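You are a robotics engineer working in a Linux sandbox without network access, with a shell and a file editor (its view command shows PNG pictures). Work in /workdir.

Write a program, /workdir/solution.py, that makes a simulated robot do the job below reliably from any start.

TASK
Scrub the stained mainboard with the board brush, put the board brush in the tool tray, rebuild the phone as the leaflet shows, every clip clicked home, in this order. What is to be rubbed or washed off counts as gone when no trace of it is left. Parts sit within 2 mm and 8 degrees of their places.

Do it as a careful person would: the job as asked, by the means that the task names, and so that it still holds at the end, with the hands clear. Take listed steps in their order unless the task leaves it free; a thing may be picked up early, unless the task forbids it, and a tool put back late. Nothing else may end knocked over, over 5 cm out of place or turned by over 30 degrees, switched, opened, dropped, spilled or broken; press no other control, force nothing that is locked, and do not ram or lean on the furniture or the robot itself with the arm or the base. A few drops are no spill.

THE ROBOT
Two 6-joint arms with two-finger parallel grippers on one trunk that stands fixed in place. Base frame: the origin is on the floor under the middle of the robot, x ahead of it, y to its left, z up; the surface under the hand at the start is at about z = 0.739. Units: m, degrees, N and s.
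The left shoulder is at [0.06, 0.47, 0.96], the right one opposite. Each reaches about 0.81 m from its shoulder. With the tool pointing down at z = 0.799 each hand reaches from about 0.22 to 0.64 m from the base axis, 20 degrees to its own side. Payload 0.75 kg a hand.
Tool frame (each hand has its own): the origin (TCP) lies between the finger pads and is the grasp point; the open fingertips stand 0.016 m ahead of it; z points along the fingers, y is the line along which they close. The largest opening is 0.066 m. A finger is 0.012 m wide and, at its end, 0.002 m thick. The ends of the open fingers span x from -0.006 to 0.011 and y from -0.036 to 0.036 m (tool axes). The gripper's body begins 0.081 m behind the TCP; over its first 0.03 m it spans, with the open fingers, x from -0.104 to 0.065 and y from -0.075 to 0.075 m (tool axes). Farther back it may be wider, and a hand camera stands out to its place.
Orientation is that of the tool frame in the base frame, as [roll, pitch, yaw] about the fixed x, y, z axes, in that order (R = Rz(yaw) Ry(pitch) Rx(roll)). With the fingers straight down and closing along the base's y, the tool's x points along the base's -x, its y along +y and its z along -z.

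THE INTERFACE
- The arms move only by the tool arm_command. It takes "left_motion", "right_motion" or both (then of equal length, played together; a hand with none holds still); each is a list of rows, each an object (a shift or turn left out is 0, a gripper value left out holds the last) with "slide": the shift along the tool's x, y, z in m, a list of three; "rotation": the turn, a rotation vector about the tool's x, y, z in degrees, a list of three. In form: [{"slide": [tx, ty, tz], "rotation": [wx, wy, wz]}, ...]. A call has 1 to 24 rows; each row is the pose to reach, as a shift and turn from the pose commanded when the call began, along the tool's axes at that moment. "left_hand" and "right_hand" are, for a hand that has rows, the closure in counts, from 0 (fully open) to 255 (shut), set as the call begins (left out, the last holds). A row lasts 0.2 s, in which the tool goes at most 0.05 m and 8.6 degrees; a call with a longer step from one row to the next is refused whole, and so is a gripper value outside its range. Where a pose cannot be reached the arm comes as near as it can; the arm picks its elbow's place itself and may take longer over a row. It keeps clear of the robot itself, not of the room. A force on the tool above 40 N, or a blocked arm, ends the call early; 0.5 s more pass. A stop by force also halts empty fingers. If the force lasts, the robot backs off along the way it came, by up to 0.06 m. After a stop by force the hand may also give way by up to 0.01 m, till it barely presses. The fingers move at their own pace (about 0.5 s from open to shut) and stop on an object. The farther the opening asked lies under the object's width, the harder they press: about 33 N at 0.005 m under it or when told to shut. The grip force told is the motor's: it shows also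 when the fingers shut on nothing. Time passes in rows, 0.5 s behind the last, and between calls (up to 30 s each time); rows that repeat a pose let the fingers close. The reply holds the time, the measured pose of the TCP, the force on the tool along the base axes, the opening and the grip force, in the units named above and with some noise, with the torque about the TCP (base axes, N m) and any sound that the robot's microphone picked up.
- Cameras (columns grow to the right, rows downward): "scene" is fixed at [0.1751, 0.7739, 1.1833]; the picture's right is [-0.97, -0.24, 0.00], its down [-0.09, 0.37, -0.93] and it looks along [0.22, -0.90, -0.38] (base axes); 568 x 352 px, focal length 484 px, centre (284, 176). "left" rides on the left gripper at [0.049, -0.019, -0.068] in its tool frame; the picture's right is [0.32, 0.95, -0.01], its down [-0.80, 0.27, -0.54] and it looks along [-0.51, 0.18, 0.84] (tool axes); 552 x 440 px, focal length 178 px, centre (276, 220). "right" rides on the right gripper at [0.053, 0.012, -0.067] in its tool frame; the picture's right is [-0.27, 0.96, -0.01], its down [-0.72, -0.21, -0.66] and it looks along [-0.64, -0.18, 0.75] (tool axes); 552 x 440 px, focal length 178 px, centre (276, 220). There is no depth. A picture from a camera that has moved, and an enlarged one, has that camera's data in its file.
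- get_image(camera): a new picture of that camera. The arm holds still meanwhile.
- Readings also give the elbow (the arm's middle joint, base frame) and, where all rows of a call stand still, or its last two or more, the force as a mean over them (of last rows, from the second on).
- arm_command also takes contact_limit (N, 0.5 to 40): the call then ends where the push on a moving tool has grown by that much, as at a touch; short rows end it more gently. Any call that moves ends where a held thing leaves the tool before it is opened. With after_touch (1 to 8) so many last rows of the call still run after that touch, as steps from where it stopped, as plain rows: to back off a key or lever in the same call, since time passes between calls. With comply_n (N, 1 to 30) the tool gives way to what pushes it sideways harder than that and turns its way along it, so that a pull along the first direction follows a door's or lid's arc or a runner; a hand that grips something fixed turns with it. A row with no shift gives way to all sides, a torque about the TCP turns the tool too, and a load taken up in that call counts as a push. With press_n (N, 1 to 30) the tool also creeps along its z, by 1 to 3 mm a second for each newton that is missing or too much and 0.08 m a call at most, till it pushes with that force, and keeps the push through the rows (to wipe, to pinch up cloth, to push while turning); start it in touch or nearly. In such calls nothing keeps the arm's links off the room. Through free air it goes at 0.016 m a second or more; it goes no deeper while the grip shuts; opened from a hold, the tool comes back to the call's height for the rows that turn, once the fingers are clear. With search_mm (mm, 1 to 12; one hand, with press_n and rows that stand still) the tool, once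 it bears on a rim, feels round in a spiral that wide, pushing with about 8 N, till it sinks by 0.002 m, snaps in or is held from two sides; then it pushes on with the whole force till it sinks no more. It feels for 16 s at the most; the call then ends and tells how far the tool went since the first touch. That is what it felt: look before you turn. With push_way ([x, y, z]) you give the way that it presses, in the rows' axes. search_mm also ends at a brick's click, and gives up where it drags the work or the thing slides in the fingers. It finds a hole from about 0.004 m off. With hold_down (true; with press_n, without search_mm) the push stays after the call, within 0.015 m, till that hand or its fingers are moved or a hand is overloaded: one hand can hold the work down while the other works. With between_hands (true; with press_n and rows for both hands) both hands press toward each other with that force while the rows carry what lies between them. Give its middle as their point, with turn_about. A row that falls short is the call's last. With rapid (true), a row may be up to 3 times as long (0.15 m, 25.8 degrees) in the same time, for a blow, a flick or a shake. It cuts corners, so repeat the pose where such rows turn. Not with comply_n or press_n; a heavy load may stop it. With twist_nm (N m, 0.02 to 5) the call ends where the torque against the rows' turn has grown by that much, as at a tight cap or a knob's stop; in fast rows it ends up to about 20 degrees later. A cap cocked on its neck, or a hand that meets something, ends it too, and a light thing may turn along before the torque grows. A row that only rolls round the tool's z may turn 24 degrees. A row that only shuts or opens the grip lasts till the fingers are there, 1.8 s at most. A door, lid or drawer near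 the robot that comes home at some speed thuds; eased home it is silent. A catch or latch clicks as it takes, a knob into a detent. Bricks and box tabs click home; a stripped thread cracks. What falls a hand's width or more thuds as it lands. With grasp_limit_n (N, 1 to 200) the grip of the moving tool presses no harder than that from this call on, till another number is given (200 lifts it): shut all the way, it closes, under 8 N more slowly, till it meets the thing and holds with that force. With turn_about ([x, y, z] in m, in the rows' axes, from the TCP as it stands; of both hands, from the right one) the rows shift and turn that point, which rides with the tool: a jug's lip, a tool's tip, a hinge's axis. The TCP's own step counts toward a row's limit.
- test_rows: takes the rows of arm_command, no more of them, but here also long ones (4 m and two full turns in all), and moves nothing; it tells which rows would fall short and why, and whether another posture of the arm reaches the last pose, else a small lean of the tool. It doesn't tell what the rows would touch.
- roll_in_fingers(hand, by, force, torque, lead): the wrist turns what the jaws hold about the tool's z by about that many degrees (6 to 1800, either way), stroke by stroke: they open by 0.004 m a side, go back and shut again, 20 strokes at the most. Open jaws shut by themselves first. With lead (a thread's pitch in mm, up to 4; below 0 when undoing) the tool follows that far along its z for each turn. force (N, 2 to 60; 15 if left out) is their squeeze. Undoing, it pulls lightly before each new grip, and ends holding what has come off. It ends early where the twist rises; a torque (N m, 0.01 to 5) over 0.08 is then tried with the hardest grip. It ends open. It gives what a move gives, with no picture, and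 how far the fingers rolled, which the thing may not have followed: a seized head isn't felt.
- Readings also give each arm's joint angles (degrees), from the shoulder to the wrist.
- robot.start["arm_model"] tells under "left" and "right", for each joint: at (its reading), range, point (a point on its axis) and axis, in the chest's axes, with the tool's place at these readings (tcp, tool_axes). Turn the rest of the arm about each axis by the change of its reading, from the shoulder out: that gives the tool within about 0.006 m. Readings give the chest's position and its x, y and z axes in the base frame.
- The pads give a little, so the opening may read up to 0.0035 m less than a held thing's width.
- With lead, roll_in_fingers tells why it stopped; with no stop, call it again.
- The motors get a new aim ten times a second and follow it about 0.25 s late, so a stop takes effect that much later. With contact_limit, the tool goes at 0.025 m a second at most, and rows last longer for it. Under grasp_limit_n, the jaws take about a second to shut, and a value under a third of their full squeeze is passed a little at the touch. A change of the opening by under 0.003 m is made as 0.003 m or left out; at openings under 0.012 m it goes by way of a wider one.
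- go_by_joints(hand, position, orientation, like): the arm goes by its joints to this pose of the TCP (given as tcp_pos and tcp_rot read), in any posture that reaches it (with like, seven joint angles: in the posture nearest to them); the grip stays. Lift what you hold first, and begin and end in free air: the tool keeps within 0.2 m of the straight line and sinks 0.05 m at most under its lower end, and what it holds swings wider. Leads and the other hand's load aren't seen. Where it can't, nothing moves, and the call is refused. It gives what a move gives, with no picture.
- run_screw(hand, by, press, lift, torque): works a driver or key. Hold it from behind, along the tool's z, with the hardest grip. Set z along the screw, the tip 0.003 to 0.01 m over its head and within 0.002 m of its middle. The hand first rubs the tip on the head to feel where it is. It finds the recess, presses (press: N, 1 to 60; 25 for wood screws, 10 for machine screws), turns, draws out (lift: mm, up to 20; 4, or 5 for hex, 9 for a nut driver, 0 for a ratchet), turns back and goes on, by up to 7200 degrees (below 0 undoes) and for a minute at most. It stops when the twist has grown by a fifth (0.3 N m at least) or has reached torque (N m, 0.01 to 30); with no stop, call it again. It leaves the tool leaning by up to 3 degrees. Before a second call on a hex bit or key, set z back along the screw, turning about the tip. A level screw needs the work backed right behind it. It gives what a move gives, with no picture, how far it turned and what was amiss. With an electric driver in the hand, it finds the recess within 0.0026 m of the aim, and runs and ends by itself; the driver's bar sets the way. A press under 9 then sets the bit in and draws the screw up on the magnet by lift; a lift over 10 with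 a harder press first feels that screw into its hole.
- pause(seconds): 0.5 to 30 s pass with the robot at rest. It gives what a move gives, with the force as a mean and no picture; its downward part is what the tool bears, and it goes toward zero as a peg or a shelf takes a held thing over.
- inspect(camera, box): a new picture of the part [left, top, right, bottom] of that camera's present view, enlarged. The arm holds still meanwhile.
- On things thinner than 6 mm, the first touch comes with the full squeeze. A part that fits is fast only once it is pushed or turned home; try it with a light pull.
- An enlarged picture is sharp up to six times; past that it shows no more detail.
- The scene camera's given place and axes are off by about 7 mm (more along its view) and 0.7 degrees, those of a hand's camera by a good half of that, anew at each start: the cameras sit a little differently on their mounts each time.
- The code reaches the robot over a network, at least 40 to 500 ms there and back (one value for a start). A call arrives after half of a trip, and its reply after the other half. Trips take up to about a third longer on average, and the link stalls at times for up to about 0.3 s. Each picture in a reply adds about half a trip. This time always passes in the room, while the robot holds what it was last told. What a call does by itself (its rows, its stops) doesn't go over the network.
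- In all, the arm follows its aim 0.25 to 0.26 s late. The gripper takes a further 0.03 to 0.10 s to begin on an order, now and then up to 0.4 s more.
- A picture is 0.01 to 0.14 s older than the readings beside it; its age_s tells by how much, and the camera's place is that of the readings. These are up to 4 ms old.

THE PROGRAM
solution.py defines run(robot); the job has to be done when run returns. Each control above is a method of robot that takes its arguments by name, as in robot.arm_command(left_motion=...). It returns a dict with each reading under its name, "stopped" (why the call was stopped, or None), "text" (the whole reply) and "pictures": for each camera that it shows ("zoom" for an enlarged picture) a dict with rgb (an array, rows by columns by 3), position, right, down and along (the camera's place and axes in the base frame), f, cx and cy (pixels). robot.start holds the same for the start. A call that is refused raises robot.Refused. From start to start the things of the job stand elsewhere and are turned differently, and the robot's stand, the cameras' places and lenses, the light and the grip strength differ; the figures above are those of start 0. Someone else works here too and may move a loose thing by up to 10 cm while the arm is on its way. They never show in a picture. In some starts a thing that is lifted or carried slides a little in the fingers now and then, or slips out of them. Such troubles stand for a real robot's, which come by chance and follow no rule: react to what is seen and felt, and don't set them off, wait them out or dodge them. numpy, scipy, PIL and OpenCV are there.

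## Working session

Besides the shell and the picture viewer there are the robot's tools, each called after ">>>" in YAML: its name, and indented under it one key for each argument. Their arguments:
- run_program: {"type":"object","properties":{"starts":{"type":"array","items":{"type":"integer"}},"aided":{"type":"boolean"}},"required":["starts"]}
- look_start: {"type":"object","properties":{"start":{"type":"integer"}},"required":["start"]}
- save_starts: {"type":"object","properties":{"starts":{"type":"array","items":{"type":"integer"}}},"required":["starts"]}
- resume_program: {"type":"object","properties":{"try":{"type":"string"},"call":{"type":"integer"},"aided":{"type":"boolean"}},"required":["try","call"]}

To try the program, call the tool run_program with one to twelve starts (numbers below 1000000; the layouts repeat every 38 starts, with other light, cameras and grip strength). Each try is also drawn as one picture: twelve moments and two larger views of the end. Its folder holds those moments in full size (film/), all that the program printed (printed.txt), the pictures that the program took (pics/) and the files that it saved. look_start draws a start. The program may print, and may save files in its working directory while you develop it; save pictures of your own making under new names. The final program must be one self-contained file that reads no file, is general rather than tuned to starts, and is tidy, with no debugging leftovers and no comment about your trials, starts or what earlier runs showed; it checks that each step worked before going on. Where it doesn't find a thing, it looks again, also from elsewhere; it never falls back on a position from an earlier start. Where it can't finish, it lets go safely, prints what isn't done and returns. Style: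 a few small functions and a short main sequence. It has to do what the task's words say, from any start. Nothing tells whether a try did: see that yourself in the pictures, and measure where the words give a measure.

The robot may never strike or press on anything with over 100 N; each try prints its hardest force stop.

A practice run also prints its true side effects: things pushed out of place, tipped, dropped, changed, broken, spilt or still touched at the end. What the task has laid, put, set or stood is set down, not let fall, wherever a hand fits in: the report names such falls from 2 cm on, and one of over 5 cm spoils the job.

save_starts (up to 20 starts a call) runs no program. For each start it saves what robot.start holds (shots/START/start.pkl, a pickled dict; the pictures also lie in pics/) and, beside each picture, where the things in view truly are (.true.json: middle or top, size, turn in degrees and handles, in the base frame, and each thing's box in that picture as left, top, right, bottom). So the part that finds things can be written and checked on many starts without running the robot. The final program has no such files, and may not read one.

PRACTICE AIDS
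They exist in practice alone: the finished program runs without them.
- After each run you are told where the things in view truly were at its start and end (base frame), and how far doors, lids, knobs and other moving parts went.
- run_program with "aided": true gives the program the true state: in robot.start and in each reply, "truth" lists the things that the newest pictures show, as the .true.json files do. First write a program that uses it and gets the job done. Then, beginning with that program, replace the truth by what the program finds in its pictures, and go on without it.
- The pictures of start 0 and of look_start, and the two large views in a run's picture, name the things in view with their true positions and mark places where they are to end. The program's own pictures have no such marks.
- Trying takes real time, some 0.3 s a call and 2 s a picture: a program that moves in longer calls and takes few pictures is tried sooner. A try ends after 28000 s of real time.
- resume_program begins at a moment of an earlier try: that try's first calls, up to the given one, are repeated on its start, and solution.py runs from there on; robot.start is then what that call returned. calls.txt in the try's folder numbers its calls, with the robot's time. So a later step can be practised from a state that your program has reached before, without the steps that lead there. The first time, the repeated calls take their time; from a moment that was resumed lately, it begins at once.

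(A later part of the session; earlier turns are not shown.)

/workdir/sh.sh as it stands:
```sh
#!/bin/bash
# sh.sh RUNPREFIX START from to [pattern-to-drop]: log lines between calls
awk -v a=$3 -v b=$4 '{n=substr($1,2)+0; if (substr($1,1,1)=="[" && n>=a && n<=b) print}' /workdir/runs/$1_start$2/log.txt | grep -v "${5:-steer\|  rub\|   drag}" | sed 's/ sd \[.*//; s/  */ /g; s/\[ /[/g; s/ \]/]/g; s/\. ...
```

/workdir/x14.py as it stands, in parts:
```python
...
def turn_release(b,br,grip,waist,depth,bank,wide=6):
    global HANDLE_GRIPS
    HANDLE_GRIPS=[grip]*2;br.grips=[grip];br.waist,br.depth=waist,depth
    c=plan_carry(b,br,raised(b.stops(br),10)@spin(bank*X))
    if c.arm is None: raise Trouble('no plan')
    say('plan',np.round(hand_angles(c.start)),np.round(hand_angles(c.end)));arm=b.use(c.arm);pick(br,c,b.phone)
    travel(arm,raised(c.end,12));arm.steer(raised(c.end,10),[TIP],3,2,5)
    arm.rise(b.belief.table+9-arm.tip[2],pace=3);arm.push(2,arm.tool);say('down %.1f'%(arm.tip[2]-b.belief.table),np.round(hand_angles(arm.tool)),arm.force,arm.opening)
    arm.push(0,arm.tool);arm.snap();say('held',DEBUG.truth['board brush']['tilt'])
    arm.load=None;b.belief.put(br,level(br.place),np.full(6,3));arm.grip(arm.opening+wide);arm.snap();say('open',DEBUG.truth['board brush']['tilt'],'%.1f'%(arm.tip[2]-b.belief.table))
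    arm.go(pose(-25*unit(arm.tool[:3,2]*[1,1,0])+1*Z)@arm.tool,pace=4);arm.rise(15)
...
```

```bash
cd /workdir && for s in 190 195; do echo == $s; grep -a "STATE\| DO \|\] plan\|\] down\|\] held\|\] open\|\] in \|TROUBLE\|SHUT" runs/046_start$s/log.txt | cut -c1-70 | sed 's/^\[\([0-9]*\) [0-9]*s\]/\1/' | tr '\n' '|' | sed 's/|\([0-9]*\) STATE/\n\1 STATE/g; s/|[0-9]* /|/g; s/board brush/bb/g' | cut -c1-210; echo; done
```

```text
== 190
81 STATE 0 0|DO topple|plan [-105.   -5.    0.] [-73.  -5.  55.]|SHUT bb 12.4 of 12.0|down 16.3 [-71.  -3.  53.] [ 0.8 -0.5  2.8] 12.4|held 53|open 90 15.9
127 STATE -90 90|DO side 0|plan [-252.   -5.    0.] [ 73.  -5. -60.]|SHUT bb 5.6 of 6.0|down 20.6 [ 72.  -3. -57.] [-0.7 -1.4  0.3] 5.6|held 34|open 142 20.3
188 STATE 180 142|DO back 0|plan [73. -5.  0.] [ 72.  -5. -58.]|TROUBLE the bb is not where it was
223 STATE 0 0|DO topple|plan [-113.    5.    0.] [-73.   5. -55.]|SHUT bb 12.4 of 12.0|down 13.1 [-74.   6. -55.] [-4.1  1.9  8.8] 12.4|held 55|open 172 13.3
273 STATE 180 172|DO back 1|plan [-73. -15.   0.] [-81. -15.  58.]|SHUT bb 13.0 of 12.0|down 19.2 [-78. -13.  55.] [-1.9  5.5  7.8] 13.0|held 118|open 172 18.9
329 STATE 180 172|DO back 0|plan [-265.    0.    0.] [72. -0. 58.]|SHUT bb 9.6 of 10.0|TROUBLE stopped in row 9 (right hand): the force on the too
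388 STATE 90 90|DO scoop|in [ 1.63 -2.18 -0.11]
406 STATE -90 90|DO side 2|plan [79.  0.  0.] [ 68.   0. -60.]|SHUT bb 7.6 of 7.0|down 19.6 [ 68.  -0. -57.] [-0.8  0.  -0.4] 7.6|held 33|open 172 19.4
467 STATE 180 172|DO back 1|plan [-106.    0.    0.] [-80.   0. -58.]|SHUT bb 12.2 of 12.0|TROUBLE stopped in row 8 (left hand): the force on the tool
521 STATE -90 90|DO side 3|plan [-76. -10.   0.] [-81. -10.  60.]|SHUT bb 7.6 of 9.0|TROUBLE stopped in row 6 (left hand): the held thing left t
560 STATE -90 90|DO side 0|plan [-88.  -5.   0.] [-230.   -5.   60.]|SHUT bb 0.0 of 6.0|TROUBLE the fingers missed the bb
614 STATE -90 90|DO scoop|in [-12.23  -0.53   1.36]
631 STATE -90 90|DO side 2|plan [89.  0.  0.] [ 69.   0. -60.]|SHUT bb 7.6 of 7.0|down 19.3 [ 70.   0. -58.] [-0.5 -1.5 -0.4] 7.6|held 32|open 90 19.0
686 STATE -90 90|DO side 3|plan [71.  5.  0.] [ 71.   5. -60.]|SHUT bb 8.2 of 9.0|down 21.0 [ 71.   5. -58.] [-0.4 -1.6  0.4] 8.200000000000|held 33|open 172 20.7
738 STATE 180 172|DO back 0|plan [ 74. -10.   0.] [ 73. -10. -58.]|SHUT bb 9.6 of 10.0|down 13.2 [ 73. -11. -57.] [ 0.8  6.7 -2.5] 9.6|held 123|open 173 12.5
790 STATE 180 172|DO back 1|plan [-110.  -15.    0.] [-84. -15.  58.]|SHUT bb 0.0 of 12.0|TROUBLE the fingers missed the bb
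834 STATE 180 172|DO back 0|plan [68.  0.  0.] [72. -0. 58.]|SHUT bb 9.6 of 10.0|TROUBLE stopped in row 9 (right hand): the force on the to
889 STATE 90 90|DO side 0|plan [-269.   -5.    0.] [54. -5. 60.]|TROUBLE the fingers do not get round the bb
942 STATE 90 90|DO scoop|in [ 1.08 -1.3   0.15]
959 STATE -90 90|DO side 2|plan [83.  0.  0.] [ 73.   0. -60.]|SHUT bb 7.4 of 7.0|down 17.3 [ 75.  -3. -57.] [ 0.9  0.6 -1.2] 7.4|held 32|open 90 17.0
1022 STATE -90 90|DO side 3|plan [74. 10.  0.] [ 62.  10. -60.]|SHUT bb 7.8 of 9.0|down 24.0 [ 63.   9. -56.] [-1.4 -8.   1.4] 7.8|held 34|open 172 23.9
1085 STATE -90 172|DO side 0|plan [61.  0.  0.] [ 69.   0. -60.]|TROUBLE the bb is not where it was
1109 STATE 180 172|DO back 1|plan [-116.    0.    0.] [-77.  -0. -58.]|SHUT bb 0.0 of 12.0|TROUBLE the fingers missed the bb
1154 STATE 180 172|DO back 0|plan [63. -5.  0.] [ 74.  -5. -58.]|SHUT bb 9.6 of 10.0|down 20.0 [ 74.  -5. -58.] [-2.2 -9.5  1.2] 9.6|held 122|open 142 19.8
1211 STATE 180 142|DO back 1|plan [-111.  -10.    0.] [-86. -10.  58.]|SHUT bb 10.4 of 12.0|down 25.6 [-81.  -6.  53.] [-0.6  1.5 -0.2] 10.4|held 164|open 172 25.6
1273 STATE 180 172|DO back 0|plan [-266.    0.    0.] [72. -0. 58.]|SHUT bb 9.6 of 10.0|TROUBLE stopped in row 4 (right hand): the force on the t
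1324 STATE 180 172|DO back 1|plan [-101.    0.    0.] [-75.   0. -58.]|SHUT bb 10.4 of 12.0|down 24.2 [-74.  -2. -59.] [-5.6  3.4 13.9] 10.4|held 86|open 90 24.2
1371 STATE 90 90|DO scoop|in [ 0.54 -0.37 -0.06]
1386 STATE 90 90|DO side 2|plan [-70.  20.   0.] [-76.  20. -60.]|TROUBLE the bb is not where it was
1410 STATE 90 90|DO side 3|plan [-70.  15.   0.] [-82.  15. -60.]|SHUT bb 7.6 of 9.0|TROUBLE stopped in row 8 (left hand): the force on the to
1475 STATE 180 142|DO back 0|plan [-81.   5.   0.] [-69.   5.  58.]|SHUT bb 14.2 of 10.0|down 16.1 [-69.   6.  56.] [-0.5  6.8  7.5] 14.2000000000|held 35|open 90 14.2
1527 STATE 90 90|DO side 0|plan [-239.   10.    0.] [69. 10. 60.]|TROUBLE the bb left the tool
1578 STATE 180 142|DO back 1|plan [-67.  15.   0.] [-69.  15.  58.]|SHUT bb 11.6 of 12.0|down 30.6 [-69.  15.  51.] [-0.2 -1.3  1. ] 11.6|held 93|open 90 30.6
1641 STATE -90 90|DO scoop|in [-10.38  -4.06   0.44]
1659 STATE -90 90|DO side 2|plan [-255.    0.    0.] [ 71.   0. -60.]|TROUBLE the fingers do not get round the bb
1725 STATE -90 90|DO side 3|plan [-246.    0.    0.] [ 73.   0. -60.]|SHUT bb 8.8 of 9.0|down 21.8 [ 73.   1. -56.] [-0.3 -1.9  0.8] 8.8|held 35|open 90 21.7
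1788 STATE -90 90|DO side 0|plan [72.  0.  0.] [ 66.  -0. -60.]|SHUT bb 5.8 of 6.0|down 20.7 [ 66.   0. -57.] [-0.6 -2.4  0.7] 5.8|held 33|open 90 20.8
1844 STATE -90 90|DO scoop|in [-12.13   2.04  -2.52]
1859 STATE -90 90|DO side 2|plan [63. -5.  0.] [ 73.  -5. -60.]|SHUT bb 7.2 of 7.0|down 22.2 [ 73.  -3. -56.] [0.6 3.4 0.3] 7.2|held 34|open 172 22.1
1917 STATE 180 172|DO back 0|plan [76. -5.  0.] [68. -5. 58.]|SHUT bb 9.6 of 10.0|TROUBLE stopped in row 7 (right hand): the force on the t
1968 STATE 180 172|DO back 1|plan [-109.    0.    0.] [-78.   0. -58.]|SHUT bb 13.2 of 12.0|down 22.5 [-76.  -2. -58.] [-5.6  2.5 12.8] 13.2|held 119|open 90 22.6
2025 STATE -90 90|DO side 3|plan [-81. -15.   0.] [-83. -15.  60.]|TROUBLE the bb is not where it was
2050 STATE 90 90|DO side 0|plan [-253.    5.    0.] [52.  5. 60.]|SHUT bb 5.8 of 6.0|down 20.2 [49.  2. 60.] [-5.  -3.7 15.1] 5.8|held 30|open 142 19.8
2101 STATE 180 142|DO back 0|plan [50. -5.  0.] [ 69.  -5. -58.]|TROUBLE the bb is not where it was
2134 STATE -90 90|DO scoop|in [-11.09   4.31   0.41]
2149 STATE -90 90|DO side 2|plan [50.  5.  0.] [ 65.   5. -60.]|SHUT bb 7.2 of 7.0|down 18.8 [ 66.   4. -59.] [-0.3 -4.6  0.7] 7.2|held 32|open 172 18.5
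2229 STATE 180 172|DO back 1|plan [-114.  -15.    0.] [-84. -15.  58.]|SHUT bb 0.0 of 12.0|TROUBLE the fingers missed the bb
2276 STATE 180 172|DO back 0|plan [65.  0.  0.] [72. -0. 58.]|SHUT bb 9.6 of 10.0|TROUBLE stopped in row 8 (right hand): the force on the t|TROUBLE stopped in row 2 (right hand): the force on the t
2344 STATE -90 90|DO side 3|plan [74.  5.  0.] [ 70.   5. -60.]|SHUT bb 8.4 of 9.0|down 17.9 [ 69.   5. -59.] [-0.3 -0.3 -1. ] 8.4|held 34|open 172 15.0
2400 STATE 180 172|DO back 1|plan [-111.    0.    0.] [-77.   0. -58.]|SHUT bb 13.2 of 12.0|down 18.6 [-76.  -2. -59.] [ 4.9 -4.7  8.7] 13.2|held 114|open 90 18.7
2450 STATE 90 90|DO side 0|plan [-251.    5.    0.] [51.  5. 60.]|SHUT bb 5.8 of 6.0|TROUBLE stopped in row 5 (right hand): the force on the t
2496 STATE 90 90|DO scoop|in [ 5.03 -7.48  0.28]
2511 STATE 90 90|DO side 2|plan [54. 20.  0.] [62. 20. 60.]|SHUT bb 7.0 of 7.0|TROUBLE stopped in row 9 (right hand): the force on the t
2565 STATE 180 172|DO back 0|plan [63.  0.  0.] [ 67.   0. -58.]|SHUT bb 9.6 of 10.0|down 19.1 [ 69.  -2. -58.] [ 2.  10.2 -2.7] 9.6|held 121|open 172 19.2
2617 STATE 180 172|DO back 1|plan [-114.  -10.    0.] [-78. -10.  58.]|SHUT bb 0.0 of 12.0|TROUBLE the fingers missed the bb
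2657 STATE 180 172|DO back 0|plan [67.  0.  0.] [72.  0. 58.]|SHUT bb 9.6 of 10.0|TROUBLE stopped in row 9 (right hand): the force on the t|

== 195
80 STATE 0 0|DO topple|plan [-106.   -5.    0.] [-54.  -5.  55.]|SHUT bb 12.6 of 12.0|down 9.8 [-53.  -5.  54.] [-3.4  8.2  7.8] 12.6|held 55|open 51 10.0
125 STATE 90 90|DO side 0|plan [-54.   0.   0.] [-37.   0. -60.]|SHUT bb 5.8 of 6.0|down 19.0 [-40.   1. -57.] [-1.2 -0.7 11.4] 5.8|held 32|open 142 19.1
173 STATE 180 142|DO back 0|plan [-41.  10.   0.] [-60.  10.  58.]|SHUT bb 9.4 of 10.0|down 17.3 [-61.   9.  58.] [-1.8  2.4 11.4] 9.4|held 121|open 172 17.3
223 STATE 180 172|DO back 1|plan [-61.   0.   0.] [-60.   0.  58.]|SHUT bb 0.0 of 12.0|TROUBLE the fingers missed the bb
260 STATE 180 172|DO back 0|plan [-61.  10.   0.] [-38.  10. -58.]|SHUT bb 9.4 of 10.0|down 21.6 [-40.  11. -58.] [-4.2  1.  12.3] 9.4|held 123|open 172 22.2
306 STATE 180 172|DO back 1|plan [-38.  -5.   0.] [-60.  -5. -58.]|SHUT bb 0.0 of 12.0|TROUBLE the fingers missed the bb
346 STATE 180 172|DO back 0|plan [-40.   5.   0.] [-73.   5.  58.]|SHUT bb 9.7 of 10.0|down 11.6 [-72.   6.  56.] [-4.8 12.3 11.2] 9.7000000000000|held 124|open 153 11.5
393 STATE 180 172|DO back 1|plan [-76.  -5.   0.] [-40.  -5.  58.]|SHUT bb 0.0 of 12.0|TROUBLE the fingers missed the bb
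430 STATE 180 172|DO back 0|plan [-257.   10.    0.] [62. 10. 58.]|SHUT bb 9.7 of 10.0|down 21.7 [61.  8. 58.] [-10.5  -8.6  10.4] 9.7000000000000|held 123|open 172 21.6
478 STATE 180 172|DO back 1|plan [-116.    0.    0.] [-69.   0. -58.]|SHUT bb 0.0 of 12.0|TROUBLE the fingers missed the bb
518 STATE 180 172|DO back 0|plan [63.  0.  0.] [ 65.   0. -58.]|SHUT bb 14.0 of 10.0|down 9.9 [ 65.  -0. -57.] [-0.3 -3.1  6.4] 14.0|held 32|open 90 11.9
570 STATE -90 90|DO scoop|in [-8.18  2.9   0.01]
585 STATE -90 90|DO side 2|plan [-115.    0.    0.] [-58.   0.  60.]|SHUT bb 7.2 of 7.0|down 20.2 [-57.  -0.  60.] [-1.9  6.6 12.1] 7.2|held 31|open 172 20.3
636 STATE 180 172|DO back 1|plan [-53.   0.   0.] [-59.   0.  58.]|SHUT bb 0.0 of 12.0|TROUBLE the fingers missed the bb
672 STATE 180 172|DO back 0|plan [-54.  10.   0.] [-39.  10. -58.]|SHUT bb 9.4 of 10.0|down 20.7 [-37.   8. -59.] [ 9.6 -5.   8.9] 9.4|held 121|open 142 20.7
720 STATE 180 142|DO back 1|plan [-38.  -5.   0.] [-58.  -5. -58.]|SHUT bb 0.0 of 12.0|TROUBLE the fingers missed the bb
756 STATE 180 172|DO back 0|plan [-39.   5.   0.] [-67.   5.  58.]|SHUT bb 9.4 of 10.0|down 15.1 [-66.   5.  57.] [-3.8 11.  11.1] 9.4|held 122|open 172 14.8
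808 STATE 180 172|DO back 1|plan [-67.  -5.   0.] [-46.  -5.  58.]|SHUT bb 12.2 of 12.0|TROUBLE stopped in row 4 (left hand): the held thing left 
845 STATE 180 172|DO back 0|plan [-68.  10.   0.] [-38.  10. -58.]|SHUT bb 9.7 of 10.0|down 19.5 [-38.  10. -58.] [-6.8  3.9 13.3] 9.700000000000|held 123|open 172 19.2
895 STATE 180 172|DO back 1|plan [-37.  -5.   0.] [-62.  -5. -58.]|SHUT bb 0.0 of 12.0|TROUBLE the fingers missed the bb
931 STATE 180 172|DO back 0|plan [-40.   5.   0.] [-65.   5.  58.]|SHUT bb 9.4 of 10.0|down 15.5 [-65.   5.  58.] [-1.8  7.  10.8] 9.4|held 123|open 142 15.3
977 STATE 180 142|DO back 1|plan [-68.  -5.   0.] [-57.  -5.  58.]|SHUT bb 10.4 of 12.0|down 9.4 [-59.  -7.  58.] [-3.1  6.6  9.4] 10.4|held 160|open 172 11.8
1023 STATE 180 172|DO back 0|plan [-61.   5.   0.] [-247.    5.  -58.]|SHUT bb 9.7 of 10.0|down 6.8 [-248.    5.  -58.] [ 0.2 -2.2  6.7] 9.700000000|held 122|open 115 9.2
1074 STATE 90 90|DO side 3|plan [-64.  10.   0.] [-43.  10.  60.]|SHUT bb 0.0 of 9.0|TROUBLE the fingers missed the bb
1110 STATE 90 90|DO side 0|plan [-63.   0.   0.] [-46.   0.  60.]|SHUT bb 5.8 of 6.0|down 20.9 [-46.  -0.  60.] [-1.3  2.1 12. ] 5.8|held 29|open 172 21.0
1158 STATE 180 172|DO back 1|plan [-49.   0.   0.] [-66.  -0.  58.]|SHUT bb 11.9 of 12.0|TROUBLE stopped in row 3 (left hand): the held thing left
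1196 STATE 180 142|DO back 0|plan [-48.   0.   0.] [-69.   0. -58.]|SHUT bb 14.0 of 10.0|down 25.2 [-67.  -3. -59.] [-3.6  1.  11.3] 14.0|held 32|open 90 25.6
1243 STATE 90 90|DO scoop|in [-8.27 -3.82  0.47]
1257 STATE 90 90|DO side 2|plan [-60.   0.   0.] [-41.  -0.  60.]|SHUT bb 7.9 of 7.0|down 21.0 [-40.  -0.  60.] [-1.1  2.2 11.5] 7.9|held 29|open 90 20.7
1304 STATE 90 90|DO side 3|plan [-40.  -5.   0.] [-60.  -5.  60.]|SHUT bb 8.6 of 9.0|down 22.4 [-60.  -6.  60.] [-1.8  2.9 10.5] 8.6|held 30|open 172 22.3
1350 STATE 180 172|DO back 1|plan [-60.  15.   0.] [-53.  15. -58.]|SHUT bb 12.2 of 12.0|TROUBLE stopped in row 4 (left hand): the held thing left
1393 STATE -90 90|DO side 0|plan [-65.  10.   0.] [-72.  10. -60.]|SHUT bb 6.1 of 6.0|down 24.7 [-70.   8. -60.] [-1.  -0.6  9.9] 6.10000000000|held 30|open 32 25.0
1440 STATE 180 172|DO back 0|plan [-65.  -5.   0.] [-45.  -5.  58.]|SHUT bb 9.7 of 10.0|down 6.4 [-45.  -6.  58.] [-2.8  7.5  9.5] 9.700000000000|held 123|open 116 8.6
1485 STATE 90 90|DO scoop|in [-9.05 -6.96  0.84]
1499 STATE 90 90|DO side 2|plan [-36.   0.   0.] [-40.   0.  60.]|SHUT bb 7.9 of 7.0|down 20.3 [-39.  -0.  60.] [-0.8 -0.1  9.3] 7.9|held 30|open 90 20.3
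1545 STATE 90 90|DO side 3|plan [-40. -10.   0.] [-75. -10.  60.]|SHUT bb 7.9 of 9.0|down 11.3 [-77. -12.  60.] [0.5 0.8 6.9] 7.9|held 28|open 9 11.1
1595 STATE 0 0|DO topple|plan [-72.  -5.   0.] [-66.  -5.  55.]|SHUT bb 12.6 of 12.0|down 10.7 [-66.  -6.  54.] [ 1.4 -1.2  8.5] 12.6|held 54|open 0 10.5
1639 STATE 0 0|DO topple|plan [-64.  10.   0.] [-65.  10. -55.]|SHUT bb 12.6 of 12.0|down 13.4 [-64.   9. -55.] [-13.3   6.4  11.5] 12.6|held 55|open 90 13.3
1686 STATE 90 90|DO side 0|plan [-57. -15.   0.] [-89. -15.  60.]|TROUBLE the bb is not where it was
1731 STATE -90 90|DO scoop|in [ 0.56 -0.25 -0.1 ]
1745 STATE -90 90|DO side 2|plan [-67.  -5.   0.] [-50.  -5. -60.]|SHUT bb 7.9 of 7.0|down 24.4 [-48.  -8. -59.] [-0.2 -0.4 11.2] 7.9|held 30|open 90 24.6
1791 STATE 90 90|DO side 3|plan [-43.  -5.   0.] [-64.  -5.  60.]|SHUT bb 8.6 of 9.0|down 8.8 [-65.  -6.  60.] [-0.9  1.5  7.2] 9.0|held 33|open 90 9.3
1838 STATE 90 90|DO side 0|plan [-61.  -5.   0.] [-47.  -5.  60.]|SHUT bb 6.1 of 6.0|down 21.8 [-47.  -7.  60.] [-0.9  0.6 10.5] 6.10000000000|held 30|open 90 21.7
1885 STATE -90 90|DO scoop|in [9.63 9.85 0.24]
1899 STATE -90 90|DO side 2|plan [-61.   5.   0.] [-66.   5. -60.]|SHUT bb 7.9 of 7.0|down 24.7 [-64.   2. -59.] [-4.4  2.1 11. ] 7.9|held 30|open 90 24.9
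1946 STATE 90 90|DO side 3|plan [-58.   0.   0.] [-55.   0.  60.]|SHUT bb 8.6 of 9.0|down 19.9 [-55.  -0.  60.] [ 3.1 -7.9  6.5] 8.6|held 29|open 90 20.0
1993 STATE 90 90|DO side 0|plan [-51.  -5.   0.] [-67.  -5.  60.]|SHUT bb 6.1 of 6.0|down 11.7 [-68.  -6.  59.] [-0.2  0.   6. ] 6.5|held 31|open 90 11.5
2037 STATE 90 90|DO scoop|in [-7.33 -1.34  0.34]
2051 STATE 90 90|DO side 2|plan [-65.   0.   0.] [-54.   0.  60.]|SHUT bb 7.9 of 7.0|down 20.5 [-53.   0.  60.] [-2.6  5.8 10.5] 7.9|held 30|open 172 20.5
2095 STATE 180 172|DO back 1|plan [-59.   0.   0.] [-67.   0.  58.]|SHUT bb 0.0 of 12.0|TROUBLE the fingers missed the bb
2131 STATE 180 172|DO back 0|plan [-60.  -5.   0.] [-67.  -5. -58.]|SHUT bb 9.4 of 10.0|down 21.0 [-67.  -5. -57.] [ 3.5 -1.7  8.3] 9.4|held 123|open 90 21.2
2176 STATE -90 90|DO side 3|plan [-75. -10.   0.] [-242.  -10.  -60.]|SHUT bb 0.0 of 9.0|TROUBLE the fingers missed the bb
2214 STATE 90 90|DO side 0|plan [-66.  -5.   0.] [-53.  -5.  60.]|SHUT bb 6.1 of 6.0|down 12.8 [-53.  -6.  60.] [-0.2  0.3  5.9] 6.10000000000|held 30|open 90 12.1
2260 STATE 90 90|DO scoop|in [-5.74 -2.78  0.32]
2274 STATE 90 90|DO side 2|plan [-50. -10.   0.] [-66. -10.  60.]|SHUT bb 7.9 of 7.0|down 11.7 [-67. -11.  60.] [ 1.1 -0.6  5.4] 7.9|held 31|open 90 10.7
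2341 STATE 90 90|DO side 3|plan [-65.  -5.   0.] [-68.  -5.  60.]|SHUT bb 8.6 of 9.0|down 9.5 [-70.  -8.  60.] [ 0.9 -0.8  6.3] 9.0|held 34|open 90 9.1|
```

```bash
cd /workdir && W=170 ./sh.sh 046 267 335 462 "fit \|steer\|  load" | head -40
```

```text
[335] CHECKPOINT 1 board brush cpu 41
[345] tray [305.42 -195.76 741.37] [255 63.] 83 0.04
[351] INSPECT 37 board brush h134 score 1.19 like 2 [287.6 51.4 0.8] off 1 tilt 3 yaw -92 true [291 55.] 0 -92.0
[351] plan board brush right direct [88 5 0.] [83 5 0.] 12 cost 0.2
[374] before [0.15 -0.5 1.53 0.46 -0.32 -0.04] low 1.38 [5.1 11.8 -2.2]
[375] SHUT board brush 12.3 of 12.0
[377] rose 21.2
[392] tray [304.98 -195.92 741.37] [255 63.] 83 0.04
[398] INSPECT 44 board brush roll 90 h134 score 1.39 like 2 [291.8 -197 7.5] off 8 tilt 3 yaw -100 true [298 -192.] 90 -101.0
[398] TROUBLE the board brush does not lie in the tool tray
[408] tray [305.04 -196.08 741.37] [255 63.] 83 0.04
[414] INSPECT 45 board brush roll 90 h134 score 1.37 like 2 [291.2 -195.9 6.3] off 2 tilt 7 yaw -101 true [298 -192.] 90 -101.0
[414] plan board brush right direct [80 0 0.] [84 0 0.] 12 cost 1.8
[436] before [0.15 0.35 -1.17 -0.15 -0.24 -0.25] low 12.91 [1 0.1 -1.7]
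[437] SHUT board brush 8.7 of 12.0
[439] rose 20.3
[454] tray [305.05 -195.83 741.37] [255 63.] 83 0.04
[460] INSPECT 52 board brush roll 90 h134 score 1.44 like 2 [302.7 -197.2 6.] off 2 tilt 5 yaw -93 true [309 -193.] 90 -93.0
[460] TROUBLE the board brush does not lie in the tool tray
```

```bash
cd /workdir && cat src/d_parts.py src/e_arm.py
```

```text
# A place to pinch a thing: its middle, direction and width, what speaks against it, and how deep the fingers may go.
Grip = namedtuple("Grip", "x y yaw width against depth", defaults=(0, np.inf))


class Item(Thing):
    """A thing to be carried.

    waist: at what height it is pinched; depth: how far under that the fingertips reach;
    sides: shapes of their own for a thing that looks quite different once it has rolled over.
    """

    def __init__(self, name, fold, grips, waist, depth):
        super().__init__(name, Shape(PRISMS[name]), fold)
        self.grips, self.waist, self.depth = grips, waist, depth
        self.small, self.thin = self.shape.radius < 12, self.shape.face < 2.5
        self.chunky = self.small and not self.thin
        self.sides, self.roll = {0: self.shape}, 0
        self.clutter, self.stops_made = None, 0
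        # since it was last lifted: the grasps tried, the places it was taken to be in, and those where something changed
        self.misses, self.sightings, self.traces = [], [], []
        self.loose = name in ("wide camera", "main camera")


class Part(Item):
    """A part of the phone, with its place in the frame.

    It may be let go a little tipped where no arm gets there otherwise.
    button: the point of it that is pressed; span: how far apart the fingertips stand there, along its x and y.
    """

    def __init__(self, name, seat, *description, button, span=(0, 0), clip=True):
        super().__init__(name, *description)
        self.seats = [pose(seat, 360 * k / self.fold * Z) for k in range(self.fold)]
        self.ways_in = self.seats + [T @ spin(5 * axis) for T in self.seats for axis in (X, -X, Y, -Y) if self.fold < 24]
        self.button, self.span, self.clip = button, span, clip
        self.broad = bool(self.shape.radius > 60)     # it hides the whole frame
        self.laid, self.stuck, self.clicks_before = False, False, None

    def nearest_seat(self, T):
        return max(self.seats, key=lambda seat: seat[:, 0] @ T[:, 0])


def across(length, width):
    return [Grip(0, 0, 0, width), Grip(0, 0, 90, length)]


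def square(width):
    return across(width, width) + [Grip(0, 0, yaw, 1.4 * width, 3) for yaw in (45, 135)]


def around(diameter):
    return [Grip(0, 0, yaw, diameter) for yaw in range(0, 180, 15)]


HEAD_GRIP, HANDLE_GRIPS = [Grip(75, 0, 0, 10.2)], [Grip(x, 0, 0, 12, abs(x + 15) / 60) for x in (-55, -15, 10, 45)]


def phone_parts():
    """The parts in the order of the leaflet."""
    return [
        Part("selfie camera", (-67, 6.5, FLOOR), 4, square(7.85), 1.9, 1.4, button=4.2 * Z),
        Part("coin motor", (-67, -24, FLOOR), 24, around(9.8), 2.3, 2.8, button=3.1 * Z, clip=False),
        Part("earpiece", (-67, -8, FLOOR), 2, across(7.4, 13.8), 2.3, 1.4, button=3 * Z, clip=False),
        Part("wide camera", (-48, 22, FLOOR), 4, square(10.75), 3.2, 1.9, button=5.8 * Z),
        Part("main camera", (-63.5, 22, FLOOR), 4, square(12.7), 3.2, 1.9, button=5.9 * Z),
        Part("stained mainboard", (-29.65, 0, FLOOR), 1, [Grip(-12.85, -7, 90, 33), Grip(-20, -9.45, 0, 45.5, 4)],
             1.5, 3, button=(-13, -4, 2.75), span=(18, 16), clip=False),
        Part("loudspeaker", (62.7, 18.4, FLOOR), 2, across(20, 26.6), 2.8, 1.5, button=3.8 * Z, span=(10, 12)),
        Part("charging board", (62.8, -14.3, FLOOR), 1, across(19.85, 34.85), 1.3, 1.1,
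             button=(0, -2, 2.3), span=(10, 9), clip=False),
        Part("flat battery", (13.25, 4.1, FLOOR), 1, [Grip(x, 0, 0, 55.2, (x / 20) ** 2) for x in (0, -14, 14, -28, 28)],
             3, 1.6, button=4.4 * Z, span=(40, 40), clip=False),
        Part("link ribbon", (25.8, -28.3, FLOOR + 2.8), 2, [Grip(0, 0, 0, 6)], 0.9, 1.4, button=1.8 * Z),
        Part("board shield", (-42.3, 0, FLOOR + 3.8), 1, [Grip(0, -5, 90, 32.4), Grip(-7, -8.45, 0, 42.8, 4)], 0.5, 2.4,
             button=(0.5, -2, 0.6), span=(16, 16)),
        Part("fingerprint sensor", (-36, 0, FLOOR + 4.7), 24, around(11.6), 1.1, 2.9, button=1.6 * Z),
        Part("back cover", (0, 0, 8.3), 1, [Grip(-56.5, -9.6, 0, 48.8), Grip(-58.9, 0, 90, 32.3, 2.5, 0.9)], 1.1, 3.2,
             button=2 * Z, span=(30, 30)),
        Part("camera bezel", (-55.6, 21.9, 10.4), 2, [Grip(0, 0, 0, 19, 1, 1), Grip(0, 0, 90, 33.9)], 1.1, 2.4,
             button=1.2 * Z, span=(30.4, 15.4))]


# -------------------------------------------------------------------- arms

class Trouble(Exception):
    """A step did not work."""


class Lost(Exception):
    """A thing is nowhere to be found."""


def rows_between(A, B, shift, turn):
    """In how many steps of at most this shift and turn the pose A gets to B."""
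    move = as_vector(inv(A) @ B)
    return int(max(norm(move[:3]) / shift, norm(move[3:]) / turn)) + 1


def hand_pose(tip, yaw, lean=0, bank=0):
    """The tool pose with the fingertips there, pointing down, leaning toward the heading yaw and banked about it."""
    return pose(tip, yaw * Z) @ spin(bank * X) @ spin((180 - lean) * Y) @ pose(-TIP)


def fingertips(opening, width=TIP_WIDTH):
    """The corners of the fingers' ends, in the tool's axes."""
    return TIP + np.c_[box(width, opening), np.full(4, -0.2)]


def lowest(T, opening=0):
    """How far down the fingertips reach at a tool pose."""
    return apply(T, fingertips(opening))[:, 2].min()


class Arm:
    """One arm, commanded joint by joint so that its sag and friction can be allowed for."""
    # Command minus angle, in the middle of the friction, for the levers of the upper arm, the forearm and the hand.
    SAG = -np.array([[0, 0, 0], [.96, .64, .13], [0, .45, .08], [0, 0, 0], [0, 0, .35], [0, 0, 0]])
    FRICTION = np.array([.33, .66, .42, .14, .12, .27])     # half the dead band; the shoulder's per degree of sag
    SCATTER = np.array([.06, .12, .18, .14, .2, .12])       # of where a joint comes to rest
    CREEP = np.array([.015, .01, .01, .2, .2, .15])         # the step at which the friction builds up
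    STIFFNESS = np.radians([76, 210, 225, 36, 78, 18]) * 1000     # N mm per degree
    LIFT_LIMIT = 69.9

    def __init__(self, robot, belief, side):
        self.robot, self.belief, self.side = robot, belief, side
        self.slot, self.load, self.clicks, self.q = belief.reserve(len(belief.ARM_DOUBT)), None, 0, 0
        belief.lasting += list(self.slot)
        self.fence = SHOULDER["right"][1]       # how far to the right it goes of its own accord
        self.read(robot.start)
        picture = robot.start["pictures"][side]
        self.focal, self.middle = picture["f"], np.array([picture["cx"], picture["cy"]])
        self.given_mount, self.mount_readings = inv(forward(side, self.q)) @ camera_pose(picture), []
        self.command, self.trim, self.friction = self.q, np.zeros(6), self.FRICTION
        self.steady = False     # whether the command lets the heavy joints rest; else they may creep on
        self.trim_doubt, self.friction_doubt = (0.5 * self.SCATTER) ** 2, (0.12 * self.FRICTION) ** 2
        self.fingers = Thing("fingers", None)
        belief.put(self.fingers, np.eye(4), np.zeros(6), self)

    def call(self, control, **arguments):
        try:
            reply = getattr(self.robot, control)(**arguments)
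        except self.robot.Refused as refusal:
            raise Trouble(f"{control} was refused: {refusal}") from None
        heard = "".join(line for line in reply["text"].splitlines() if line.startswith("heard"))
        self.clicks += heard.count("snap") - heard.count("pop")
        return reply

    # what is known about it

    def read(self, reply):
        def value(name):
            return np.array(reply[f"{self.side}_{name}"], float)
        before, self.q = self.q, np.delete(value("joint angles"), 2)
        self.travel = min(1, norm((self.q - before) * [1, 1, .5, 1, .5, .3]) / 30)
        self.belief.loosen(self.slot, np.sqrt(self.travel) * self.belief.ARM_DRIFT)
        self.poses = [pose(value("tcp_pos") * 1000,
                           Rotation.from_euler("xyz", value("tcp_rot"), degrees=True).as_rotvec(degrees=True))]
        self.angles, self.force, self.opening = self.q, value("contact_force"), 1000 * value("opening")
        self.squeeze, self.reply, self.view = value("finger_force"), reply, View()
        self.fuse()

    def fuse(self):
        """The joint angles that agree best with all readings taken at this posture."""
        back = inv(forward(self.side, self.angles))
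        weight = np.sqrt(len(self.poses)) / np.array([.12, .12, .12, .05, .05, .05])
        miss = np.mean([as_vector(back @ T) for T in self.poses], 0)
        A = np.r_[jacobian(self.side, self.angles) * weight[:, None], np.eye(6) / 0.04]
        self.q = self.angles + np.linalg.lstsq(A, np.r_[miss * weight, np.zeros(6)], rcond=None)[0]

    @staticmethod
    def levers(q):
        return np.sin(np.radians([q[1] + 11, q[1] + q[2], q[1] + q[2] + q[4]]))

    def bending(self, q):
        """How each offset and bend of the error model shows in the joints."""
        return np.c_[np.eye(6), np.eye(6)[:, [1, 2, 4]] * (self.levers(q) - [.85, .95, 0])]

    def sensitivity(self):
        J = jacobian(self.side, self.q + self.offsets(self.q))
        return np.c_[J @ self.bending(self.q), np.r_[self.tool[:3, :3].T, np.zeros((3, 3))]]

    def offsets(self, q):
        return self.bending(q) @ self.belief.state[self.slot[:9]]

    def pose_at(self, q):
        return pose(self.belief.state[self.slot[9:12]]) @ forward(self.side, q + self.offsets(q))

    def joints_for(self, T):
        q = inverse(self.side, pose(-self.belief.state[self.slot[9:12]]) @ T)
        return q - self.offsets(q - self.offsets(q))

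    @property
    def tool(self):
        return self.pose_at(self.q)

    @property
    def tip(self):
        return apply(self.tool, TIP)

    @property
    def lowest(self):
        return lowest(self.tool, self.opening)

    @property
    def mount(self):
        return self.given_mount @ nudge(self.belief.state[self.slot[12:]])

    @property
    def eye(self):
        return self.tool @ self.mount

    # its camera

    def snap(self, point=None, size=0):
        """Add a picture to the view from this posture: whole, or enlarged to a patch of that size at the point."""
        while self.travel > 0.01:
            self.read(self.call("pause", seconds=0.5))
        if point is None:
            picture = self.call("get_image", camera=self.side)["pictures"][self.side]
        else:
            seen = apply(inv(self.eye), point)
            scale = self.focal / max(seen[2], 10)
            half = self.middle * np.clip(size * scale / (2 * self.middle[1]), 1 / 6, 1)
            centre = np.clip(seen[:2] * scale + self.middle, half, 2 * self.middle - half)
            box = [float(v) for v in np.r_[centre - half, centre + half]]
            picture = self.call("inspect", camera=self.side, box=box)["pictures"]["zoom"]
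        told = camera_pose(picture) @ inv(self.given_mount)
        self.mount_readings.append(as_vector(inv(told) @ self.poses[0]))
        self.poses.append(told @ nudge(np.mean(self.mount_readings, 0)))
        self.fuse()
        self.view.add(picture)
        DEBUG.picture(self, picture)

    def sight(self, hiding=()):
        """The view from this posture, but for what the fingers and these things hide, and its eye."""
        bodies = [apply(self.tool, blade) for blade in Fingers(self.opening).blades(60)]
        bodies += [apply(thing.place, thing.shape.hull + np.sign(thing.shape.hull) * [2.5, 2.5, 0]) for thing in hiding]
        self.view.screen_off([apply(inv(self.eye), body) for body in bodies])
        return self.view, self.eye

    def hints(self, thing, within, yaws=(-6, -3, 0, 3, 6)):
        """Poses before the camera that a search for a thing finds within so many mm of its place."""
        (T, _, S), shape = self.belief.expect(self, thing), thing.shape
        ray = inv(T)[:3, 3]
        doubt = np.sqrt(ray @ S[:3, :3] @ ray) / (ray @ ray)
        planes = [pose(k * doubt * T[:3, 3]) @ T @ pose(shape.face * Z)
                  for k in ((-1.6, -0.8, 0, 0.8, 1.6) if doubt * shape.radius > 1.5 * shape.step else (0,))]
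        return [None] + [Survey.near(self.view, plane, shape, within).find(shape, yaws)[0][1] for plane in planes]

    def see(self, thing, least=0.35, within=0, hiding=(), **options):
        """Match a thing in the pictures taken at this posture. Gives the share of its edges found, or 0."""
        if thing is not self.fingers:
            self.sight(hiding)
        return self.belief.observe(self, self.view, thing, least, self.hints(thing, within, **options) if within else [None])

    # its motion

    def dead_band(self, q):
        """What the friction's measure is multiplied by: the shoulder's grows with its load."""
        return np.array([1, -self.SAG[1] @ self.levers(q), 1, 1, 1, 1])

    def lead(self, q, ways=0, force=np.zeros(3)):
        """The command that brings the joints, moving these ways, to these angles with the fingertips exerting a force."""
        force = force @ forward(self.side, q)[:3, :3]
        give = np.degrees(jacobian(self.side, q).T) @ np.r_[force, np.radians(np.cross(TIP, force))] / self.STIFFNESS
        return q + self.SAG @ self.levers(q) + self.trim + ways * self.friction * self.dead_band(q) + give

    def swing(self, T):
        """Go through free air by the joints. This also sets the command to a known pose."""
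        q = self.lead(self.joints_for(T))
        aim = forward(self.side, q)
        angles = Rotation.from_matrix(aim[:3, :3]).as_euler("xyz", degrees=True)
        self.read(self.call("go_by_joints", hand=self.side, position=list(aim[:3, 3] / 1000), orientation=list(angles),
                            like=list(np.insert(q, 2, 0))))
        self.command, self.steady = q, False

    def send(self, commands, opening=None, **options):
        """Play rows of joint commands."""
        if opening is not None:
            options[f"{self.side}_hand"] = int(round(255 * np.clip(1 - opening / 66, 0, 1)))
        rows, self.steady = [self.command], self.steady and np.array_equal(commands[-1], self.command)
        for q in np.minimum(commands, [360, self.LIFT_LIMIT, 360, 360, 360, 360]):
            n = rows_between(forward(self.side, rows[-1]), forward(self.side, q), 46, 8)
            rows += list(np.linspace(rows[-1], q, n + 1)[1:])
        for k in range(1, len(rows), 24):
            chunk, back = rows[k:k + 24], inv(forward(self.side, self.command))
            moves = [as_vector(back @ forward(self.side, q)) for q in chunk]
            options[f"{self.side}_motion"] = [{"slide": list(m[:3] / 1000), "rotation": list(m[3:])} for m in moves]
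            self.read(self.call("arm_command", **options))
            self.command = self.q if self.reply["stopped"] else chunk[-1]
            DEBUG.move(self)
            if self.reply["stopped"] and (self.load or "left the tool" not in self.reply["stopped"]):
                raise Trouble(self.reply["stopped"])
            if self.load and self.opening < 2:
                raise Trouble(f"the {self.load.name} left the tool")
            if self.reply["stopped"]:
                return self.send(rows[k:])
            if "out of reach" in self.reply["text"]:
                self.swing(pose([2, 0, 2]) @ self.tool)

    def bearing(self, q, force):
        """The command under which the joints stay at these angles while the fingertips bear down with a force."""
        return self.lead(q, np.sign(force) * np.eye(6)[1], -force * Z)

    def grip(self, opening, rows=3, force=0, **options):
        self.send([self.command if self.steady and not force else self.bearing(self.q, force)] * rows, opening, **options)

    def go(self, *goals, pace=30, force=0, **options):
        """Move the tool in straight lines through these poses, easing out of the first and into the last."""
        poses = [self.tool]
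        for start, goal in zip([self.tool, *goals], goals):
            n = rows_between(start, goal, pace, 6.5)
            poses += [between(start, goal, step / n) for step in range(1, n + 1)]
        poses[1:1] = [between(*poses[:2], 0.3)]
        poses[-1:-1] = [between(*poses[-2:], 0.65)]
        path = [self.joints_for(T) for T in poses[1:]]
        ways = np.tanh(np.diff([self.q, *path], axis=0) / self.CREEP)
        self.send([self.lead(q, way, -force * Z) for q, way in zip(path, ways)], **options)

    def rise(self, height, pace=6):
        self.go(raised(self.tool, height), pace=pace)

    def adjust(self, step):
        """Make one small step of the joints, and learn their trim and friction from the miss."""
        before, way = self.q, np.tanh(step / self.CREEP)
        command = self.lead(before + step, way)
        if abs(command - self.command)[:3].max() < 0.15 and not step[1]:
            # The motors ignore a command that barely changes, so vary the shoulder's within its dead band.
            command[1] += np.copysign(0.2, command[1] - self.command[1])
        self.send([command])
        self.steady = not step[:3].any()
        stuck = (abs(self.q - before) < 0.04) * [1, 1, 1, 0, 0, 1]
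        miss, way = (before + step - self.q + 0.1 * way * stuck).clip(-.5, .5), way * self.dead_band(before)
        gain = (step != 0) / (self.trim_doubt + way ** 2 * self.friction_doubt + self.SCATTER ** 2)
        self.trim = (self.trim + gain * self.trim_doubt * miss).clip(-2.5 * self.SCATTER, 2.5 * self.SCATTER)
        self.friction = (self.friction + gain * self.friction_doubt * way * miss).clip(*np.outer([.5, 1.6], self.FRICTION))
        self.trim_doubt = self.trim_doubt * (1 - gain * self.trim_doubt) + (0.02 * self.FRICTION) ** 2
        self.friction_doubt = self.friction_doubt * (1 - gain * way ** 2 * self.friction_doubt) + (0.02 * self.FRICTION) ** 2

    def linearise(self, goal, points):
        """How the joints shift these points of the tool and turn the tool, and what of that is missing to a goal."""
        T = self.tool
        J = np.kron(np.eye(2), T[:3, :3]) @ jacobian(self.side, self.q + self.offsets(self.q))
        levers = np.radians(np.dot(points, T[:3, :3].T))
        return (np.vstack([J[:3] + np.cross(J[3:].T, lever).T for lever in levers] + [J[3:]]),
                np.r_[(apply(goal, points) - apply(T, points)).ravel(), as_vector(goal @ inv(T))[3:]])

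    def steer(self, goal, points, across, upright, tries, turn=2.5):
        """Adjust the joints till these points of the tool are within so many mm of where the goal has them."""
        scale = np.r_[np.tile([across, across, upright], len(points)), turn, turn, 2.5]
        self.trim_doubt = np.maximum(self.trim_doubt, (0.3 * self.SCATTER) ** 2)
        if rows_between(self.tool, goal, 15, 6) > 1:
            self.go(raised(self.tool, 12), raised(goal, 12), raised(goal, 4), pace=6)
        for attempt in range(tries + 1):
            A, miss = self.linearise(goal, points)
            DEBUG.steer(self, attempt, miss, len(points))
            near = abs(miss / scale).max() < 1 + attempt / tries
            if near and self.steady or attempt == tries:
                DEBUG.steered(self)
                return near
            self.adjust(self.best_step(A / scale[:, None], miss / scale, near or attempt == tries - 1))

    @staticmethod
    def best_step(A, miss, wrist_only):
        """The step that removes the miss with the fewest of the three heavy joints, which stay put when unused."""
        for heavy in ((0, 0, 0), (0, 1, 0), (0, 0, 1), (1, 0, 0), (0, 1, 1), (1, 1, 0), (1, 1, 1)):
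            used = A * [*heavy, 1, 1, 1]
            step = np.linalg.solve(used.T @ used + 0.3 * np.eye(6), used.T @ miss)
            if wrist_only or abs(A @ step - miss).max() < 0.85 - 0.15 * sum(heavy):
                break
        return step

    def push(self, force, T):
        """Bear down with this force on what holds the tool up at the pose T."""
        command = self.bearing(self.joints_for(T), force)
        self.send([(self.command + command) / 2, command])

    def drag(self, shift, turn, force=4):
        """Bear down lightly, and pull harder and harder till the fingertips have shifted and turned so far."""
        tips = fingertips(self.opening, 0)[1:3]
        goal = pose(self.tip + shift, turn * Z) @ pose(-self.tip) @ self.tool
        way = unit(self.linearise(goal, tips)[1][:6])
        weight = np.r_[np.ones(6), 0.15, 0.15, 0.15]
        for pull in np.arange(0.5, 6, 0.6):
            A, miss = self.linearise(goal, tips)
            if miss[:6] @ way < 0.4:
                break
            A = A * weight[:, None] * [1, 0, 1, 1, 1, 1]     # the shoulder has too much friction for this
            step = np.linalg.solve(A.T @ A + 0.01 * np.eye(6), A.T @ (miss * [1, 1, 0, 1, 1, 0, 0, 0, 0.15]))
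            self.send([self.lead(self.q + step, np.tanh(step / 0.2), pull * unit(shift) - force * Z)])
            DEBUG.say("   drag", apply(goal, TIP) - self.tip, self.force)
```

```bash
cd /workdir && W=165 ./sh.sh 046 270 2540 3120 "steer\|  load" | head -70
```

```text
[2551] INSPECT 351 board shield h78 score 1.62 like 2 [388.2 21.6 2.1] off 1 tilt 0 yaw -63 true [397 24.] 0 -63.0
[2551] plan board shield left direct [27 25 0.] [-21 25 -0.] 32.4 cost 1.5
[2562] fit 352 l board shield q 0.62 s 1.7 [2.35 2.32 -0.49 -0.22 -0.35 -0.9]
[2565] fit 353 l board shield q 0.69 s 1.0 [0.64 2.06 -0.73 0.12 0.02 0.06]
[2569] fit 354 l board shield q 0.56 s 2.9 [1.33 1.69 -0.01 -0.48 -0.04 0.17]
[2573] FEEL board shield 0.19 lean 24 left [-6 11.1 9.6]
[2575] fit 355 l board shield q 0.57 s 2.9 [1.29 1.45 -0.03 -0.47 -0.14 0.09]
[2575] before [1.37 0.09 -0.62 -0.2 0.81 -0.18] low 0.05 [-4.9 8.4 5.7]
[2576] SHUT board shield 31.6 of 32.4
[2577] fit 356 l board shield held q 0.56 s 2.5 [-0.04 1.22 0.05 -0.89 0.45 -0.24]
[2578] rose 20.0
[2580] fit 357 l board shield held q 0.56 s 0.6 [-0.01 0.27 -0.15 0.12 0.03 0.06]
[2584] fit 358 l phone frame q 0.49 s 1.9 [-1.27 2.68 0.26 -0.24 0.02 -0.32]
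[2585] TEXT ['stopped in row 7 (left hand): the held thing left the tool; the commanded pose is now the measured one']
[2585] TROUBLE stopped in row 7 (left hand): the held thing left the tool; the commanded pose is now the measured one
[2594] INSPECT 359 board shield h78 score 0.85 like 2 [558.8 42.5 26.9] off 24 tilt 11 yaw -111 true [640 14.] 20 -113.0
[2599] CHANGES [21.9 8.95]
[2606] INSPECT 360 board shield h78 score 0.76 like 2 [619.7 3.2 15.3] off 15 tilt 166 yaw 160 true [640 14.] 20 -113.0
[2612] INSPECT 361 board shield h78 score 0.24 like 2 [373 -3 -0.6] off 25 tilt 11 yaw -0 true [640 14.] 20 -113.0
[2628] INSPECT 362 board shield h280 score 0.49 like 2 [484.3 -115.9 8.8] off 14 tilt 21 yaw -85 true [640 14.] 20 -113.0
[2634] INSPECT 363 board shield h280 score 0.54 like 2 [520.3 -112.6 10.9] off 24 tilt 18 yaw -85 true [640 14.] 20 -113.0
[2653] INSPECT 364 board shield h280 score 0.73 like 2 [670.3 -137.8 5.1] off 8 tilt 172 yaw -86 true [640 14.] 20 -113.0
[2659] INSPECT 365 board shield h280 score 0.41 like 2 [470.6 -86.6 4.7] off 24 tilt 172 yaw 69 true [640 14.] 20 -113.0
[2668] INSPECT 366 board shield h78 score 0.92 like 2 [560.4 41.7 28.4] off 22 tilt 179 yaw -111 true [640 14.] 20 -113.0
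[2761] INSPECT 367 board shield h280 score 0.49 like 2 [204.1 -74.1 25.9] off 18 tilt 177 yaw -134 true [640 14.] 20 -113.0
[2767] INSPECT 368 board shield h280 score 0.46 like 2 [204.7 -159.8 19.] off 20 tilt 171 yaw 31 true [640 14.] 20 -113.0
[2776] INSPECT 369 board shield h280 score 0.37 like 2 [121.7 430 -0.7] off 20 tilt 3 yaw 180 true [640 14.] 20 -113.0
[2782] INSPECT 370 board shield h280 score 0.55 like 2 [265.7 127.2 14.7] off 22 tilt 161 yaw 3 true [640 14.] 20 -113.0
[2791] INSPECT 371 board shield h280 score 0.89 like 2 [334.5 -310.6 6.6] off 15 tilt 166 yaw -177 true [640 14.] 20 -113.0
[2797] INSPECT 372 board shield h78 score 0.84 like 2 [334.6 -283.3 0.5] off 27 tilt 174 yaw -177 true [640 14.] 20 -113.0
[2803] INSPECT 373 board shield h280 score 1.01 like 2 [680.1 -344.4 14.9] off 5 tilt 177 yaw -85 true [640 14.] 20 -113.0
[2809] INSPECT 374 board shield h78 score 0.85 like 2 [679.6 -348.1 14.] off 4 tilt 173 yaw -83 true [640 14.] 20 -113.0
[2815] INSPECT 375 board shield h280 score 0.97 like 2 [331.1 -240.8 5.7] off 16 tilt 171 yaw -177 true [640 14.] 20 -113.0
[2821] INSPECT 376 board shield h78 score 0.76 like 2 [328.3 -221.9 20.9] off 19 tilt 155 yaw -177 true [640 14.] 20 -113.0
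[2915] INSPECT 377 board shield h280 score 0.15 like 2 [223.8 -106.1 1.8] off 22 tilt 18 yaw -2 true [640 14.] 20 -113.0
[2921] INSPECT 378 board shield h280 score -1.27 like 2 [221 100.5 61.9] off 9 tilt 169 yaw 139 true [640 14.] 20 -113.0
[2930] INSPECT 379 board shield h280 score 0.48 like 2 [246.2 -215 26.2] off 28 tilt 24 yaw -11 true [640 14.] 20 -113.0
[2936] INSPECT 380 board shield h280 score 0.86 like 2 [336.8 -330.9 -1.7] off 17 tilt 173 yaw -177 true [640 14.] 20 -113.0
[2942] INSPECT 381 board shield h78 score 0.81 like 2 [335 -312.4 6.3] off 19 tilt 174 yaw -177 true [640 14.] 20 -113.0
[2948] INSPECT 382 board shield h280 score 0.89 like 2 [334.5 -299.1 0.7] off 13 tilt 169 yaw -177 true [640 14.] 20 -113.0
[2954] INSPECT 383 board shield h78 score 0.86 like 2 [334.3 -303.8 8.6] off 5 tilt 174 yaw -177 true [640 14.] 20 -113.0
[2960] INSPECT 384 board shield h280 score 0.70 like 2 [156.2 66.2 24.4] off 17 tilt 179 yaw 1 true [640 14.] 20 -113.0
[2966] INSPECT 385 board shield h280 score 1.05 like 2 [330.6 -233 6.5] off 21 tilt 167 yaw -178 true [640 14.] 20 -113.0
[2972] INSPECT 386 board shield h78 score 0.91 like 2 [332.1 -233.9 8.4] off 2 tilt 168 yaw -178 true [640 14.] 20 -113.0
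[2979] plan board shield right STOP [3 -35 4.] [61 35 0.] 42.8 cost 19.5
[2988] fit 387 r board shield q 0.48 s 6.0 [-1.28 1.25 1.52 -9.76 5.79 9.34]
[2991] fit 388 r board shield q 0.37 s 3.8 [2.96 6.89 5.37 -0.61 -1.37 0.75]
[2995] fit 389 r board shield q 0.00 s 11.8 [-3.13 -10.18 -5.6 3.67 0.2 -5.14]
[2995] TROUBLE the board shield is not where it was
[3004] INSPECT 390 board shield h78 score 0.77 like 2 [331 -227.6 10.9] off 6 tilt 153 yaw 175 true [640 14.] 20 -113.0
[3010] CHANGES [5.03]
[3019] INSPECT 391 board shield h78 score 0.76 like 2 [619.1 3.7 16.2] off 16 tilt 166 yaw 158 true [640 14.] 20 -113.0
[3025] INSPECT 392 board shield h78 score 0.32 like 2 [371.3 -4.6 -2.1] off 28 tilt 175 yaw 180 true [640 14.] 20 -113.0
[3035] INSPECT 393 board shield h78 score 0.59 like 2 [714.7 -185.4 14.1] off 20 tilt 168 yaw -8 true [640 14.] 20 -113.0
[3048] INSPECT 394 board shield h280 score 0.91 like 2 [330.2 -226.6 5.8] off 21 tilt 170 yaw -176 true [640 14.] 20 -113.0
[3054] INSPECT 395 board shield h78 score 0.94 like 2 [331.6 -229 6.5] off 3 tilt 168 yaw -178 true [640 14.] 20 -113.0
[3060] INSPECT 396 board shield h280 score 0.96 like 2 [331.7 -244.4 2.7] off 22 tilt 176 yaw -177 true [640 14.] 20 -113.0
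[3066] INSPECT 397 board shield h78 score 0.89 like 2 [331 -233.5 10.4] off 11 tilt 166 yaw -177 true [640 14.] 20 -113.0
[3079] INSPECT 398 board shield h280 score 0.98 like 2 [330.6 -228.1 5.7] off 22 tilt 167 yaw -178 true [640 14.] 20 -113.0
[3085] INSPECT 399 board shield h78 score 0.92 like 2 [332 -230.6 4.8] off 3 tilt 173 yaw -177 true [640 14.] 20 -113.0
[3091] INSPECT 400 board shield h280 score 0.69 like 2 [472.3 -189.1 15.7] off 20 tilt 162 yaw -175 true [640 14.] 20 -113.0
[3097] INSPECT 401 board shield h78 score 0.91 like 2 [332.2 -232.1 4.8] off 1 tilt 174 yaw -177 true [640 14.] 20 -113.0
[3104] plan board shield right STOP [-267 -35 -6.] [64 40 0.] 32.4 cost 20.1
[3114] fit 402 r board shield q 0.48 s 3.9 [0.98 2.13 4.15 -9.64 -5.6 -1.49]
[3117] fit 403 r board shield q 0.09 s 6.4 [-5.37 8.25 -8.21 3.45 3.68 0.5]
[3117] TROUBLE the board shield is not where it was
```

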